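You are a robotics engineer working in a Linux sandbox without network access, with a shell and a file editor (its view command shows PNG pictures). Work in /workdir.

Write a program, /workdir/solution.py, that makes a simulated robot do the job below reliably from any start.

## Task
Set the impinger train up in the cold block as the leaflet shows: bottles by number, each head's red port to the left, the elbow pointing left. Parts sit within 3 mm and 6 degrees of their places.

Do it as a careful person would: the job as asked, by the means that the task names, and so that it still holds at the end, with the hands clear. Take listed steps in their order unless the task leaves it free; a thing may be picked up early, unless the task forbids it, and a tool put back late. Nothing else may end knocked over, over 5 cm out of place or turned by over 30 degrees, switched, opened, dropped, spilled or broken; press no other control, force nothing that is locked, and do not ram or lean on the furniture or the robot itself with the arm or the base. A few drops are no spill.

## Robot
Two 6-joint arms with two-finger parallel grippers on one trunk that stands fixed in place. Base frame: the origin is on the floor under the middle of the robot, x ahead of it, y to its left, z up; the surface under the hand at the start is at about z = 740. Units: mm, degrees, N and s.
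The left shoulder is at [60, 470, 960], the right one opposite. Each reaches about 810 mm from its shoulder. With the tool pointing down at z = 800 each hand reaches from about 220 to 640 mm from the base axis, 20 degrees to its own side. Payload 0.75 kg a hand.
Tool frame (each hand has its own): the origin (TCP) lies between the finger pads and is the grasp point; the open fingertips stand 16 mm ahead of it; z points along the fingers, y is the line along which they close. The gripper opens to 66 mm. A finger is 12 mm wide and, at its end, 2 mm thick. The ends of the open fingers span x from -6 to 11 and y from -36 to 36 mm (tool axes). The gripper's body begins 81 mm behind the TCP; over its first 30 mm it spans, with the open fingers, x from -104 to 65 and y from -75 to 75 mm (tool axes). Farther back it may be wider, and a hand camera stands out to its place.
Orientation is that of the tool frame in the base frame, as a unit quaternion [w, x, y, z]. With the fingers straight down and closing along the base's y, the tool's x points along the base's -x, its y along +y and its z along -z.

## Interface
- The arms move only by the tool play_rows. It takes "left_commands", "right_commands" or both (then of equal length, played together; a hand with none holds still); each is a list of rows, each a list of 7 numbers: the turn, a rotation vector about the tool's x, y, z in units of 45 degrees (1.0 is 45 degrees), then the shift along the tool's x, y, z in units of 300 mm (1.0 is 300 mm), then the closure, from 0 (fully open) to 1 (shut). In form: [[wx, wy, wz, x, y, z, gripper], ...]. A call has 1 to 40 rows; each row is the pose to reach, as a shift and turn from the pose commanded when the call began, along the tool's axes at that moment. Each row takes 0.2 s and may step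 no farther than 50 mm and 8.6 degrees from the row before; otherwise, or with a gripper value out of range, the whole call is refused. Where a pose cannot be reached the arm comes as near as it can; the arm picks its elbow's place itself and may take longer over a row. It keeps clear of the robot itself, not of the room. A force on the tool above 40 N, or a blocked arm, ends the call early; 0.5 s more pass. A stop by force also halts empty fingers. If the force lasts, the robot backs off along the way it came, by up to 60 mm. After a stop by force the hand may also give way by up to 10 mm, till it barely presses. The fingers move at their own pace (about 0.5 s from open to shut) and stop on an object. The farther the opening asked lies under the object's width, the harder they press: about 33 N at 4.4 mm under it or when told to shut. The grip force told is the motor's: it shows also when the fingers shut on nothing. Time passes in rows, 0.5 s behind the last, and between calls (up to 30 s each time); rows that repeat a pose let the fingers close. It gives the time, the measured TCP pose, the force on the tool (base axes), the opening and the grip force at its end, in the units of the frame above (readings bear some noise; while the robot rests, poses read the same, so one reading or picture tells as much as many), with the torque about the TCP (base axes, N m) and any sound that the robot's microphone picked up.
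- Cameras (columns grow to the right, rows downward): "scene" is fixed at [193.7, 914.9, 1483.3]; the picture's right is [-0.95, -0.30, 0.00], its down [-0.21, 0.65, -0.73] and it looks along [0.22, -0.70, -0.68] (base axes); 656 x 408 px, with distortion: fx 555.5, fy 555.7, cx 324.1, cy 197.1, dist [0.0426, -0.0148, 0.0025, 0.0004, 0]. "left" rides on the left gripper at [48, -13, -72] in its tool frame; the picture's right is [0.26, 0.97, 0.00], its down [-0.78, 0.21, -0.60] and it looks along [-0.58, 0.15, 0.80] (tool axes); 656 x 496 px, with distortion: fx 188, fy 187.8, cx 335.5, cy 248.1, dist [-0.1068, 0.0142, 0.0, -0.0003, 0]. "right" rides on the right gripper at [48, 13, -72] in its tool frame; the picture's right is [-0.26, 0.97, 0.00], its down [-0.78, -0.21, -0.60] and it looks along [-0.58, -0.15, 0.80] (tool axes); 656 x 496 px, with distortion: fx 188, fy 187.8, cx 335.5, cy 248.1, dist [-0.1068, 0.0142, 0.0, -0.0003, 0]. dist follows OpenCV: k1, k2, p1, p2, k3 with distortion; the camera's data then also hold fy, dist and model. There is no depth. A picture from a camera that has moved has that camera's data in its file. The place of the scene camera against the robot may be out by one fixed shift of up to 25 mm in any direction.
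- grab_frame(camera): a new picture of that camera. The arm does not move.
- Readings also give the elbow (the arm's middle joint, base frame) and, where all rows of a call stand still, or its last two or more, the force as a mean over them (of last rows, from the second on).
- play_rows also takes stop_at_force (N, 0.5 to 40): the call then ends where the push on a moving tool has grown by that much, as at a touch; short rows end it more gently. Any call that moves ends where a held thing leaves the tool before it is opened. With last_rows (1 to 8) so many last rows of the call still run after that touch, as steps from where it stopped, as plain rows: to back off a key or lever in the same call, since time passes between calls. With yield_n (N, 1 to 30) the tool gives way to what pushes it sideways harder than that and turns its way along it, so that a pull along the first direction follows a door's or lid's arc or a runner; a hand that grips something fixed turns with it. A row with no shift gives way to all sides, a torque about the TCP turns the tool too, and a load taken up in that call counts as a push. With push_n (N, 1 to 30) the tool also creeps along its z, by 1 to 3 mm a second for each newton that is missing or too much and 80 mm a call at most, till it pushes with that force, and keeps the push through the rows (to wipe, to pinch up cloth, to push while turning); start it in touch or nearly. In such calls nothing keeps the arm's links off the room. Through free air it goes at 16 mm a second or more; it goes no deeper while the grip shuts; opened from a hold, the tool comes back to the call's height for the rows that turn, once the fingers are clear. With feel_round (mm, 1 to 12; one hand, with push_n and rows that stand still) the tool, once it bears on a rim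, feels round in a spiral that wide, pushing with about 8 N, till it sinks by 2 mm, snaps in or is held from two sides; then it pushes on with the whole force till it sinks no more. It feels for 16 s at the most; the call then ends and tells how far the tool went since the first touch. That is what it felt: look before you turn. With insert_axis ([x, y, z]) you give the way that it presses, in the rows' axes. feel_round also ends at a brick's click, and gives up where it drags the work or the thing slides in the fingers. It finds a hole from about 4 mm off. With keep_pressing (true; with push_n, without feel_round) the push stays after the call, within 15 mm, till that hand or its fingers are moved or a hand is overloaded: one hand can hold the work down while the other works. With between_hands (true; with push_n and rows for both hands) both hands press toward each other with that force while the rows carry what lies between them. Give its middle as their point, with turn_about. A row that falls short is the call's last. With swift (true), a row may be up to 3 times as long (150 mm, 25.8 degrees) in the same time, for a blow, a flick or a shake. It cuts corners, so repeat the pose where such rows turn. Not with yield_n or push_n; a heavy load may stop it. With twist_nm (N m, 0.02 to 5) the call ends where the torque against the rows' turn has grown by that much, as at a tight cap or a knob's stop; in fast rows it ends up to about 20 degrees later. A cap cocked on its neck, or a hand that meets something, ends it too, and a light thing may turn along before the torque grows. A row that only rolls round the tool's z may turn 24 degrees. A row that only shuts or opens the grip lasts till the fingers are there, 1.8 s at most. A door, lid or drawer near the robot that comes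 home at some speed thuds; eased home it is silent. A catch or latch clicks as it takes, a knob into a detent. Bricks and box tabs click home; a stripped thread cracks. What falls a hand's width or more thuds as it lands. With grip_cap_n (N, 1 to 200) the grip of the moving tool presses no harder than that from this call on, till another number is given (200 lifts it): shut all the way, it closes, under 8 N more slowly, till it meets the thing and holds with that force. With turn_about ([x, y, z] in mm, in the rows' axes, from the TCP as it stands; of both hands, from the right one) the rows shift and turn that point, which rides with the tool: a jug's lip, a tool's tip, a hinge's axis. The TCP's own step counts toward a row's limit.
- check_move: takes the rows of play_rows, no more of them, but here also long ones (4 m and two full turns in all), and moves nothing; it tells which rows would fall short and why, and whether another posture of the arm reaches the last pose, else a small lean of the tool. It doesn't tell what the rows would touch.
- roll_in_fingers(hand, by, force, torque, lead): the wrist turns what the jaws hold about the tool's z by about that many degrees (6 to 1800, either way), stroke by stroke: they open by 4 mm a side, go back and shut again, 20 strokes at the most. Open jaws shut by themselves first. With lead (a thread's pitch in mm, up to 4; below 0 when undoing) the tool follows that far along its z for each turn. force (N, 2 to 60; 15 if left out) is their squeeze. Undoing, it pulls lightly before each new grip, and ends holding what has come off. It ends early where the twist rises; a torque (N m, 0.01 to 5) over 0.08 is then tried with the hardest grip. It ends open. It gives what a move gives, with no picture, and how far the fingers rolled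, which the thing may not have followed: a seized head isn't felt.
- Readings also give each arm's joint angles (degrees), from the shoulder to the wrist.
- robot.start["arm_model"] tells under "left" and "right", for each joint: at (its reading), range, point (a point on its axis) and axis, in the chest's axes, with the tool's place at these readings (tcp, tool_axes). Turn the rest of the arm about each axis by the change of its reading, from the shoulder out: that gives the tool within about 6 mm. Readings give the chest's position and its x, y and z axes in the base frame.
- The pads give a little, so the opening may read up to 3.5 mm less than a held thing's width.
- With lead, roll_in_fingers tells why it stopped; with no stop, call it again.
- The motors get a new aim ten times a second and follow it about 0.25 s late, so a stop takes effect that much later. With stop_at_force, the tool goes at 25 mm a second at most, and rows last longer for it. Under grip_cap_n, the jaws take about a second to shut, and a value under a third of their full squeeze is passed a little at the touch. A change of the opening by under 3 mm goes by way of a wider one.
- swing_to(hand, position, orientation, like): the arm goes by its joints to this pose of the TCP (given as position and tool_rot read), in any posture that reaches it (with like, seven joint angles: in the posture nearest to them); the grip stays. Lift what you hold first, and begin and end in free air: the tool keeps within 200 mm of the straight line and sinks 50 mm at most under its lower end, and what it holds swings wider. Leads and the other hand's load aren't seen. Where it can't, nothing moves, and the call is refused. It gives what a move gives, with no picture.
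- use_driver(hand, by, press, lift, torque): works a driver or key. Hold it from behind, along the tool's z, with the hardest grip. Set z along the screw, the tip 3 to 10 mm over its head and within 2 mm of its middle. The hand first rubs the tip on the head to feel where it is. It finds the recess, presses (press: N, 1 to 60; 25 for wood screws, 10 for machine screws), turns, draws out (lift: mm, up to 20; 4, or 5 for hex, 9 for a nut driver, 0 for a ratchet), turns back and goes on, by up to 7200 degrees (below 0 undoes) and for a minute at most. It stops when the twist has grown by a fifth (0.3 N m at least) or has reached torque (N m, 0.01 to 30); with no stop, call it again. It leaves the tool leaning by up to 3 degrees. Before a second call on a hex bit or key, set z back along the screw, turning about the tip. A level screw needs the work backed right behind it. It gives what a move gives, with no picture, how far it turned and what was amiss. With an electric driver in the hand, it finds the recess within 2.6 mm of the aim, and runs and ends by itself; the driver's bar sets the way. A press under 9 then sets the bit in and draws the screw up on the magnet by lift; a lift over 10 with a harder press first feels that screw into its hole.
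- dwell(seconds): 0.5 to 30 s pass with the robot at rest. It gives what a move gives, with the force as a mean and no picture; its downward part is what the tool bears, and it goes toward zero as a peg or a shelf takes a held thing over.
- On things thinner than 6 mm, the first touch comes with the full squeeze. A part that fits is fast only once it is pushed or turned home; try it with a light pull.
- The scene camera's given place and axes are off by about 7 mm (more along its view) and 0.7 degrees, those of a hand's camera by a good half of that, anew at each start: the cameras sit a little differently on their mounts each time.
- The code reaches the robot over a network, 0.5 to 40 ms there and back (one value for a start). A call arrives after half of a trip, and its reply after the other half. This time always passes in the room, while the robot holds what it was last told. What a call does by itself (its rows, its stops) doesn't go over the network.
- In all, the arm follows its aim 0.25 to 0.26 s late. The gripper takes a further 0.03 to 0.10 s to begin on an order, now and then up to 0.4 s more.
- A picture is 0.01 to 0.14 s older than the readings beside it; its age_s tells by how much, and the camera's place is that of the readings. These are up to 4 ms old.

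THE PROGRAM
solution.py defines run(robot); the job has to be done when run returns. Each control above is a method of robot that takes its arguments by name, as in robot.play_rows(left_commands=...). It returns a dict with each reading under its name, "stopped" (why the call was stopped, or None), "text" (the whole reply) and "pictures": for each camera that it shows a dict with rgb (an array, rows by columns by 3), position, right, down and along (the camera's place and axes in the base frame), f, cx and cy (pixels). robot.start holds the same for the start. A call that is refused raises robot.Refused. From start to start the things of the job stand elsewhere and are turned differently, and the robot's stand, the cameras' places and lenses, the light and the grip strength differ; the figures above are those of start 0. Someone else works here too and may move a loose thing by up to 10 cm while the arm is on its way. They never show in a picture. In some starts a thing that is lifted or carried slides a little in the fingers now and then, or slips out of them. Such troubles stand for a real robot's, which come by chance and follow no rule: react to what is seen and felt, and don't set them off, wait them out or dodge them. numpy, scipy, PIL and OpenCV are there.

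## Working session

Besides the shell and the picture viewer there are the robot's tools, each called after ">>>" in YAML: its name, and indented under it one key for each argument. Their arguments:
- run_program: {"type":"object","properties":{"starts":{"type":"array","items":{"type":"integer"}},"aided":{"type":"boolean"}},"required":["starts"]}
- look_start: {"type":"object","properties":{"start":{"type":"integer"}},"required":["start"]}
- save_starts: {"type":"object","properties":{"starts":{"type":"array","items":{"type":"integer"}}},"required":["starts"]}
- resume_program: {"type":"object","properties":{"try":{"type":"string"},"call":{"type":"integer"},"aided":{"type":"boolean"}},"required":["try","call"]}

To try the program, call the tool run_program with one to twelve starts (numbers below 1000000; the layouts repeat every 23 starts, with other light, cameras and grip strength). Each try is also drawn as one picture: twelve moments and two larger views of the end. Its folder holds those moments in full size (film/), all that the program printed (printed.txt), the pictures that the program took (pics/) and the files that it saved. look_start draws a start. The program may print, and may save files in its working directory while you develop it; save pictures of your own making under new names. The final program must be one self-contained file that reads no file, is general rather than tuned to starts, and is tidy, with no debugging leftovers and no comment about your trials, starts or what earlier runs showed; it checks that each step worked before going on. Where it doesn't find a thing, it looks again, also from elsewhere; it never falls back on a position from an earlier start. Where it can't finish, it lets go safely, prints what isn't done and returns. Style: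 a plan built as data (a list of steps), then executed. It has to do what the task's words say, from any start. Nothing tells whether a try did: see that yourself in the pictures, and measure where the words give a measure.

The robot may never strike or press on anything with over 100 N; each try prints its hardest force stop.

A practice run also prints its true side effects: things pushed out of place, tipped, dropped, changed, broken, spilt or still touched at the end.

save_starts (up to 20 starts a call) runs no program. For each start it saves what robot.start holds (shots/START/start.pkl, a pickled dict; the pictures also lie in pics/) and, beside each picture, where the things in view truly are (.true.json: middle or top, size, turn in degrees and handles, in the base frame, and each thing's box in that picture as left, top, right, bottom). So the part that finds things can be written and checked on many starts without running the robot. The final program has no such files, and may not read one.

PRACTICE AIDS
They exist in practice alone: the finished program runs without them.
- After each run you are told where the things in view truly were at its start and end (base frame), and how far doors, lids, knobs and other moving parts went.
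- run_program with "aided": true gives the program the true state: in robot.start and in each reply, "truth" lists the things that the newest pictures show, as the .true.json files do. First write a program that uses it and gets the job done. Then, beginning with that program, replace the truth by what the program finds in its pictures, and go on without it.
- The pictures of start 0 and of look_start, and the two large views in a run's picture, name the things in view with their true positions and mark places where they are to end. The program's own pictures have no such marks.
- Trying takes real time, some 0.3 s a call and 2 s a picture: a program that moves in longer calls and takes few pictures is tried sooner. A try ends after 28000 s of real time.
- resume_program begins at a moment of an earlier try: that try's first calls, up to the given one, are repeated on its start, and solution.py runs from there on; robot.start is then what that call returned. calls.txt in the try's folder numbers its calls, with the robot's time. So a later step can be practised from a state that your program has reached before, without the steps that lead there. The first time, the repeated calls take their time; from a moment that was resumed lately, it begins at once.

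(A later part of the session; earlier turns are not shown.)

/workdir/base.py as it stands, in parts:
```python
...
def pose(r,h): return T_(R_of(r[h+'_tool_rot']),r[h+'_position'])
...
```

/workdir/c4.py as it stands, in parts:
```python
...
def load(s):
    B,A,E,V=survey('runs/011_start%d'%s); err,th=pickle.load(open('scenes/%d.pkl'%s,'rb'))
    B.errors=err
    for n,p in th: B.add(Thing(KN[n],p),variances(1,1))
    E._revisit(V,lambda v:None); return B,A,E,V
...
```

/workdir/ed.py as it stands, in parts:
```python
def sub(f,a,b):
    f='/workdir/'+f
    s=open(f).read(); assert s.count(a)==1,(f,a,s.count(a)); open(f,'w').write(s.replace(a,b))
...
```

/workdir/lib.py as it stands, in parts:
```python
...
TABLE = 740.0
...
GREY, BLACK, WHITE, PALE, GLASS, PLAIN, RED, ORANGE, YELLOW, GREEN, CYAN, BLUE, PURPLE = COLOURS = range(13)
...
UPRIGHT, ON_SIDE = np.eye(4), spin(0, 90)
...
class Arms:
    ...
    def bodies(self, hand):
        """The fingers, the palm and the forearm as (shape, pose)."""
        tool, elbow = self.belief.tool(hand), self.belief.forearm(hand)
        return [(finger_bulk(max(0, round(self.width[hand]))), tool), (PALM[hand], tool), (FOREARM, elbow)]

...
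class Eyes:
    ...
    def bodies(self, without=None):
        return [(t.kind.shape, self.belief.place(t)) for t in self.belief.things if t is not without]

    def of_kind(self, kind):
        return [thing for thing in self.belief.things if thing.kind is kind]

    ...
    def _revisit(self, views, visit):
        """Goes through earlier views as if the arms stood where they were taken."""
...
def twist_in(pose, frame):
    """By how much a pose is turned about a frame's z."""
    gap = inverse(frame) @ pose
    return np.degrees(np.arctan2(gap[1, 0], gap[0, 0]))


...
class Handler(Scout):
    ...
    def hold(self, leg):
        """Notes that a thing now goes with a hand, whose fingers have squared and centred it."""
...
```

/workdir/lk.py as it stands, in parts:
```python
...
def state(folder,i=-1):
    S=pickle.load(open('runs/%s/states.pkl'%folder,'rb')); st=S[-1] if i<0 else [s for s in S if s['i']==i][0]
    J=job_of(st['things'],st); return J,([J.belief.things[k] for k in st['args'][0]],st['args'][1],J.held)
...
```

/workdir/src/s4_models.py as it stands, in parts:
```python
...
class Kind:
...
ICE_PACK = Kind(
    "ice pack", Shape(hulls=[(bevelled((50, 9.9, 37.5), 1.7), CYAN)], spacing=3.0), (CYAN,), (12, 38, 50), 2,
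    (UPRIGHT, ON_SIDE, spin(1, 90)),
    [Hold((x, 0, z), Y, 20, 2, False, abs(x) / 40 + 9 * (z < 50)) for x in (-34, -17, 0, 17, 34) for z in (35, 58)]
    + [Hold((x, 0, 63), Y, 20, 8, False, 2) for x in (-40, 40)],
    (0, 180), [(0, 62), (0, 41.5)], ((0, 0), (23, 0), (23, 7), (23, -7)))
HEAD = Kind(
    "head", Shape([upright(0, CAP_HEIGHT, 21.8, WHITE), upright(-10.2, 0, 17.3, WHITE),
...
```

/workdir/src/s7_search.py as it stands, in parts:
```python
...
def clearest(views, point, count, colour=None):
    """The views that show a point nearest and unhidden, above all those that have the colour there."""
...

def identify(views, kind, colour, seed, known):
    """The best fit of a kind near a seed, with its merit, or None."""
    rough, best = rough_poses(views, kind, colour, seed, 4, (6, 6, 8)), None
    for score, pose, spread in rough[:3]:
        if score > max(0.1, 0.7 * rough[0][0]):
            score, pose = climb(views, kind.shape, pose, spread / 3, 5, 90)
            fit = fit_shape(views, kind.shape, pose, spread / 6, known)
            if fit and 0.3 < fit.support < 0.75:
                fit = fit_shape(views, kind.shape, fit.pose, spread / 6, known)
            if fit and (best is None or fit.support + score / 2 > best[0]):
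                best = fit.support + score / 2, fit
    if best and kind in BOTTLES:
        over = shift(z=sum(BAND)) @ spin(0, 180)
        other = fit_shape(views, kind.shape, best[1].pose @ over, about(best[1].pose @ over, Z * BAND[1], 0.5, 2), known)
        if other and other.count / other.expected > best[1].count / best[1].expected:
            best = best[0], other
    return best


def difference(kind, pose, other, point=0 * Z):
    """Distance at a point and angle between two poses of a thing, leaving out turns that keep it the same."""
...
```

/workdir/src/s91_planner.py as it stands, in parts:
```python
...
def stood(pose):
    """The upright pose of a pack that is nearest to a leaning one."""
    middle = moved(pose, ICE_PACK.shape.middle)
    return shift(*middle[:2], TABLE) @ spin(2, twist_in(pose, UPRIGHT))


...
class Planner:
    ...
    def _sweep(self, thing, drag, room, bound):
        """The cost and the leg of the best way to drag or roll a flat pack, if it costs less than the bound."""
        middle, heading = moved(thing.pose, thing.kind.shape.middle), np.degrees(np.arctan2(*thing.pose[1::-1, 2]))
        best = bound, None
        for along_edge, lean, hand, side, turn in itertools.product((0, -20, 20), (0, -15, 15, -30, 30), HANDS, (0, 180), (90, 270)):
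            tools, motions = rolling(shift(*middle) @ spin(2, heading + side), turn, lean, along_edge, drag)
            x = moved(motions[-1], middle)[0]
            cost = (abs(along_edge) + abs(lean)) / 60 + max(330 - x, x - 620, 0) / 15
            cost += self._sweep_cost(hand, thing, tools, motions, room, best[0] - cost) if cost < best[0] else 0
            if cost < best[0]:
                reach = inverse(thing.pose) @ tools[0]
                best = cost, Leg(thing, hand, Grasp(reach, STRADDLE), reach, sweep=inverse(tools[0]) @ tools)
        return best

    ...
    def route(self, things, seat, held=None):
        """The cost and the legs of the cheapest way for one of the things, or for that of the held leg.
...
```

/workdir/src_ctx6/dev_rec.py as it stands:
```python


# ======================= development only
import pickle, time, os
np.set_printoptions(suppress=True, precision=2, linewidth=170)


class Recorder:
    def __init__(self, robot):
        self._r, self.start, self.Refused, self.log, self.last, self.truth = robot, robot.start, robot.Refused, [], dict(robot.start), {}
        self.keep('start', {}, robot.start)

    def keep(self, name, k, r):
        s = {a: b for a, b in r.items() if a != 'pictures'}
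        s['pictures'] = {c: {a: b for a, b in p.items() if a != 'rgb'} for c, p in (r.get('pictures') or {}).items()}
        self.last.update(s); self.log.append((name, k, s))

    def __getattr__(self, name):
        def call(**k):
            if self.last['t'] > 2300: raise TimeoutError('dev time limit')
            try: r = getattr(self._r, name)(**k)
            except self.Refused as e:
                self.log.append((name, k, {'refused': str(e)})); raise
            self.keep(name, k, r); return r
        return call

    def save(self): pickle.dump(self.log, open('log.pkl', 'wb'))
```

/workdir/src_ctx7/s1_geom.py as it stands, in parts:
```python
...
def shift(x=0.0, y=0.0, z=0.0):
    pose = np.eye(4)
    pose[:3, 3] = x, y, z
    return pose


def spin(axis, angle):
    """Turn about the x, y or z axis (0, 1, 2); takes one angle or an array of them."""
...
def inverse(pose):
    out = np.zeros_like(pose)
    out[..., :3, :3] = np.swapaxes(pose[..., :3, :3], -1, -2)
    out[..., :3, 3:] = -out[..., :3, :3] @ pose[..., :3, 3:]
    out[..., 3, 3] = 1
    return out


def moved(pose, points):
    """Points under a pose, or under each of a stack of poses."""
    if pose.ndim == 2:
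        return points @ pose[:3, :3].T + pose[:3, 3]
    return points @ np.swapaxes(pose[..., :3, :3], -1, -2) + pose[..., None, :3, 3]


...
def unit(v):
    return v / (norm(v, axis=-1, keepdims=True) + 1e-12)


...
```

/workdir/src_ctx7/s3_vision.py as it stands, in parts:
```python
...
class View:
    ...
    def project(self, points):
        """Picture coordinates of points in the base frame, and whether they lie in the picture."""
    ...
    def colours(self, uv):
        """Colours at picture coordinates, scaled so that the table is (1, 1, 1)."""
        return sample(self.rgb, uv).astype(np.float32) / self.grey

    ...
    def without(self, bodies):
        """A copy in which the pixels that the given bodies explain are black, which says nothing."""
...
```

View /workdir/v/a.png

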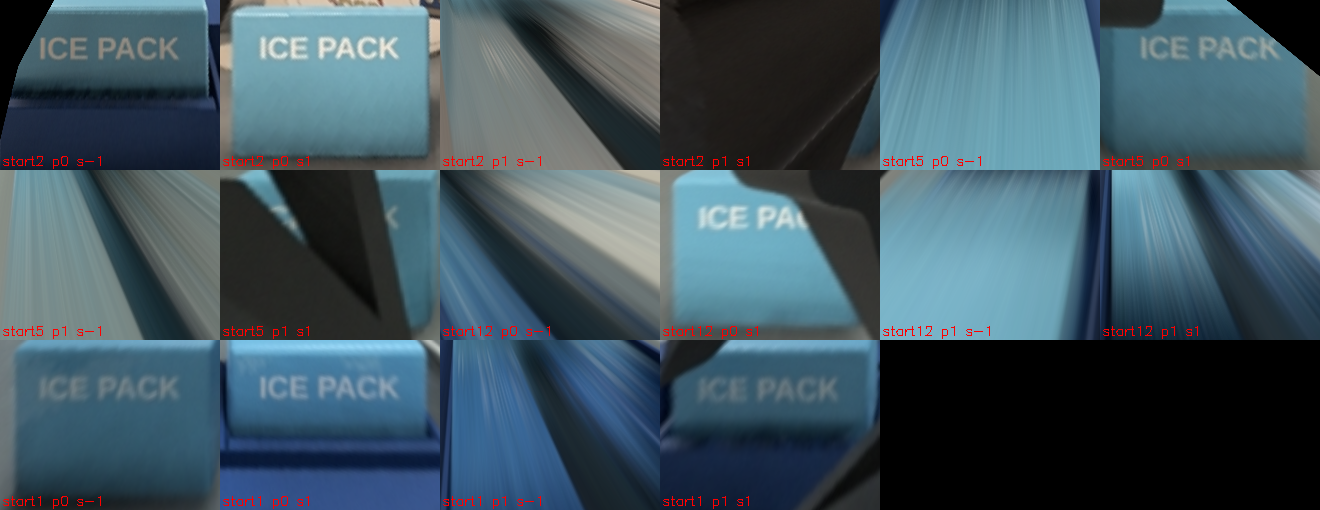

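```bash
cd /workdir && export OMP_NUM_THREADS=1 && cat > e.py <<'E'
from ed import *
f='src/s7_search.py'
sub(f,'''def identify(''','''def lettering(views, pose):
    """How streaky the pictures show the band on a pack's faces in which its lettering belongs."""
    x, z, streaks = *np.meshgrid(np.arange(-34, 35, 3.0), np.arange(52, 61, 2.0)), 0
    for view in views:
        facing = unit(moved(inverse(pose), view.eye) - ICE_PACK.shape.middle)[1]
        uv, inside = view.project(moved(pose, np.stack([x, np.full_like(x, np.sign(facing) * ICE_PACK.shape.high[1]), z], -1)))
        red, _, blue = np.moveaxis(view.colours(uv), -1, 0)
        if abs(facing) > 0.3 and (inside & (blue > 0.3)).mean() > 0.6:
            streaks += np.median(np.abs(np.diff(red / (blue + 0.05)))[(inside & (blue > 0.3))[:, 1:]])
    return streaks


def identify(''')
sub(f,'''            best = best[0], other
    return best
''','''            best = best[0], other
    if best and kind is ICE_PACK and lettering(views, best[1].pose @ PACK_OVER) > 0.005 + 1.5 * lettering(views, best[1].pose):
        best[1].pose = best[1].pose @ PACK_OVER
    return best
''')
sub('src/s4_models.py','''HEAD = Kind(''','''PACK_OVER = shift(z=ICE_PACK.shape.high[2]) @ spin(0, 180)
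HEAD = Kind(''')
E
python e.py; python build.py; cat c4.py | head -30; grep -n "def colours" -A8 src/s3_vision.py; grep -n "def moved" -A4 src/s1_geom.py; cat > w12.py <<'E'
from lk import *
import c4
for s in (0,2,4,5,7,8,9,13,14,15,19,22):
    B,A,E,V=c4.load(s); out=[]
    for t in E.of_kind(ICE_PACK):
        vs=[]; E._revisit(V,lambda v: vs.append(v.without(E.bodies(t))))
        c=clearest(vs,moved(t.pose,ICE_PACK.shape.middle),4,CYAN)
        out.append('%.3f/%.3f'%(lettering(c,t.pose),lettering(c,t.pose@PACK_OVER)))
    print(s,out)
E
python w12.py
```

```text
from c1 import *
KN={k.name:k for k in PARTS+[BLOCK,RACK,BOARD]}
def load(s):
    B,A,E,V=survey('runs/011_start%d'%s); err,th=pickle.load(open('scenes/%d.pkl'%s,'rb'))
    B.errors=err
    for n,p in th: B.add(Thing(KN[n],p),variances(1,1))
    E._revisit(V,lambda v:None); return B,A,E,V
if __name__=='__main__':
  ims=[]
  for s in map(int,sys.argv[1:]):
    B,A,E,V=load(s); known=E.bodies(); T=tr.truth(s%23); R=[v.without(known) for v in V]
    for x in B.things:
        if x.kind in MID:
            c=moved(x.pose,np.array(MID[x.kind],float))
            if min(norm(c-t['centre']) for t in T if NAME[t['name']] is x.kind)>35:
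                print(s,'FALSE',x.kind.name,twist_of(x.pose)); ims+=[crop(v,c,80,200,[(moved(x.pose,Outline(v,x.kind.shape,x.pose,[]).points),(0,255,0))]) for v in (clearest(V,c,4)*4+V)[:4]]
    for t in T:
        k=NAME[t['name']]; c=np.array(t['centre'])
        if min([norm(moved(x.pose,np.array(MID[k],float))-c) for x in E.of_kind(k)]+[99])<35: continue
        print(s,k.name,c,t['tilt'])
        for col in k.keys:
          for seed in seeds(R,k,col):
            if norm((seed-c)[:2])>75: continue
            cl=clearest(R,seed,4,col); r=identify(cl,k,col,seed,known) if cl else None
            print('  seed',col,seed.round(),[R.index(v) for v in cl],'rough %.2f'%rough_poses(cl,k,col,seed,4,(6,6,8))[0][0] if cl else '', r and ('%.2f %.2f %d'%(r[0],r[1].support,r[1].expected),moved(r[1].pose,np.array(MID[k])).round()))
        ims+=[crop(v,c,80,200) for v in (clearest(R,c,4)*4+V)[:4]]
  sheet(ims,8)
75:    def colours(self, uv):
76-        """Colours at picture coordinates, scaled so that the table is (1, 1, 1)."""
77-        return sample(self.rgb, uv).astype(np.float32) / self.grey
78-
79-    def balance(self):
80-        """Takes the table's colour from the picture, if it shows enough of the table."""
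81-        grid = np.stack(np.meshgrid(np.arange(290, 780, 15.0), np.arange(-600, 600, 15.0), [TABLE]), -1)
82-        uv, inside = self.project(grid.reshape(-1, 3))
83-        pixels = sample(self.rgb, uv[inside]).astype(np.float32).reshape(-1, 3)
77:def moved(pose, points):
78-    """Points under a pose, or under each of a stack of poses."""
79-    if pose.ndim == 2:
80-        return points @ pose[:3, :3].T + pose[:3, 3]
81-    return points @ np.swapaxes(pose[..., :3, :3], -1, -2) + pose[..., None, :3, 3]
0 ['0.099/0.010', '0.039/0.014']
2 ['0.071/0.006', '0.084/0.015']
4 ['0.137/0.015', '0.078/0.013']
5 ['0.102/0.026', '0.025/0.029']
7 ['0.061/0.009', '0.000/0.000']
8 ['0.085/0.014', '0.029/0.004']
9 ['0.019/0.010', '0.088/0.010']
13 ['0.069/0.006', '0.018/0.004']
14 ['0.144/0.013', '0.102/0.014']
15 ['0.089/0.014', '0.046/0.014']
19 ['0.165/0.020', '0.056/0.004']
22 ['0.177/0.015', '0.150/0.014']
```

```bash
cd /workdir && export OMP_NUM_THREADS=1 && cat > e.py <<'E'
from ed import *
sub('src/s7_search.py',"> 0.005 + 1.5 * lettering","> 0.01 + 2 * lettering")
f='src/s91_planner.py'
sub(f,'''    """The upright pose of a pack that is nearest to a leaning one."""
    middle = moved(pose, ICE_PACK.shape.middle)
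    return shift(*middle[:2], TABLE) @ spin(2, twist_in(pose, UPRIGHT))
''','''    """The pose in which a leaning pack comes to stand on a long edge."""
    middle = moved(pose, ICE_PACK.shape.middle)
    return shift(*middle[:2], TABLE) @ spin(2, twist_in(pose, UPRIGHT)) @ (UPRIGHT if pose[2, 2] > 0 else PACK_OVER)
''')
sub(f,'''            x = moved(motions[-1], middle)[0]
            cost = (abs(along_edge) + abs(lean)) / 60 + max(330 - x, x - 620, 0) / 15
''','''            x, inverted = moved(motions[-1], middle)[0], (motions[-1] @ thing.pose)[2, 2] < -0.5
            cost = (abs(along_edge) + abs(lean)) / 60 + max(330 - x, x - 620, 0) / 15 + 5 * inverted
''')
E
python e.py; python build.py; cat > w9.py <<'E'
from lk import *
J,(things,seat,held)=state('020_start5')
p=things[0]
for x,y,a in ((610,539,-143),(450,-450,20),(400,560,70)):
  for rest in (PACK_OVER,shift(z=50)@spin(1,90)):
    p.pose=shift(x,y,TABLE)@spin(2,a)@rest
    t=time.time(); c,legs=J.planner.route([p],seat); print('%.1f %.1fs'%(c,time.time()-t),[(l.hand,l.grasp.hold.point) for l in legs])
E
python w9.py; python p1.py 0 4 13 2>&1 | tail -12 | cut -c1-220
```

```text
9.5 0.9s [('left', (17, 0, 35)), ('right', (-34, 0, 35)), ('left', (17, 0, 58))]
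4.5 0.1s [('left', (-40, 0, 63))]
5.9 0.1s [('right', (34, 0, 35)), ('left', (-17, 0, 58))]
5.5 0.1s [('right', (-34, 0, 35)), ('left', (17, 0, 58))]
9.5 0.2s [('left', (-17, 0, 35)), ('right', (34, 0, 35)), ('left', (-17, 0, 58))]
7.2 0.1s [('left', (-34, 0, 58))]
0 28s (head [580.  78.] ->[370. 560.] h2) head:9.2[R h2 w22 p20>L h0 w58] head:6.7[L h5 w20 p7>R h0 w58] brid:6.5[R h5 w29 p30>L h0 w26] brid:6.8[R h3 w26 p15>L h0 w26] brid:7.1[R h4 w26 p18>L h0 w26] elbo:10.0[R h0 w29 
4 31s (head [624. -87.] ->[ 450. -560.] h2) head:6.5[R h5 w20 p24>L h0 w58 out3] head:7.3[L h4 w20 p36>R h0 w58] brid:9.6[R h6 w29 p17>L h0 w26 out3] elbo:10.1[R h0 w29 p16>L h2 w21] dryi:11.0[R h3 w21 p55 sk0]
13 23s head:7.2[R h0 w58 p38>L h0 w58] head:7.5[R h2 w22 p74>L h0 w58] head:7.7[R h2 w22 p29>L h0 w58] head:8.0[R h2 w22 p30>L h0 w58] brid:6.2[R h5 w29 p30>L h0 w26] brid:6.4[R h3 w26 p38>L h2 w26] dryi:6.8[R h1 w36 p0>
```

```bash
cd /workdir && export OMP_NUM_THREADS=1 && python build.py src/dev_rec.py src/dev_job.py; cp -r src src_ctx8
```

```text
(no output)
```

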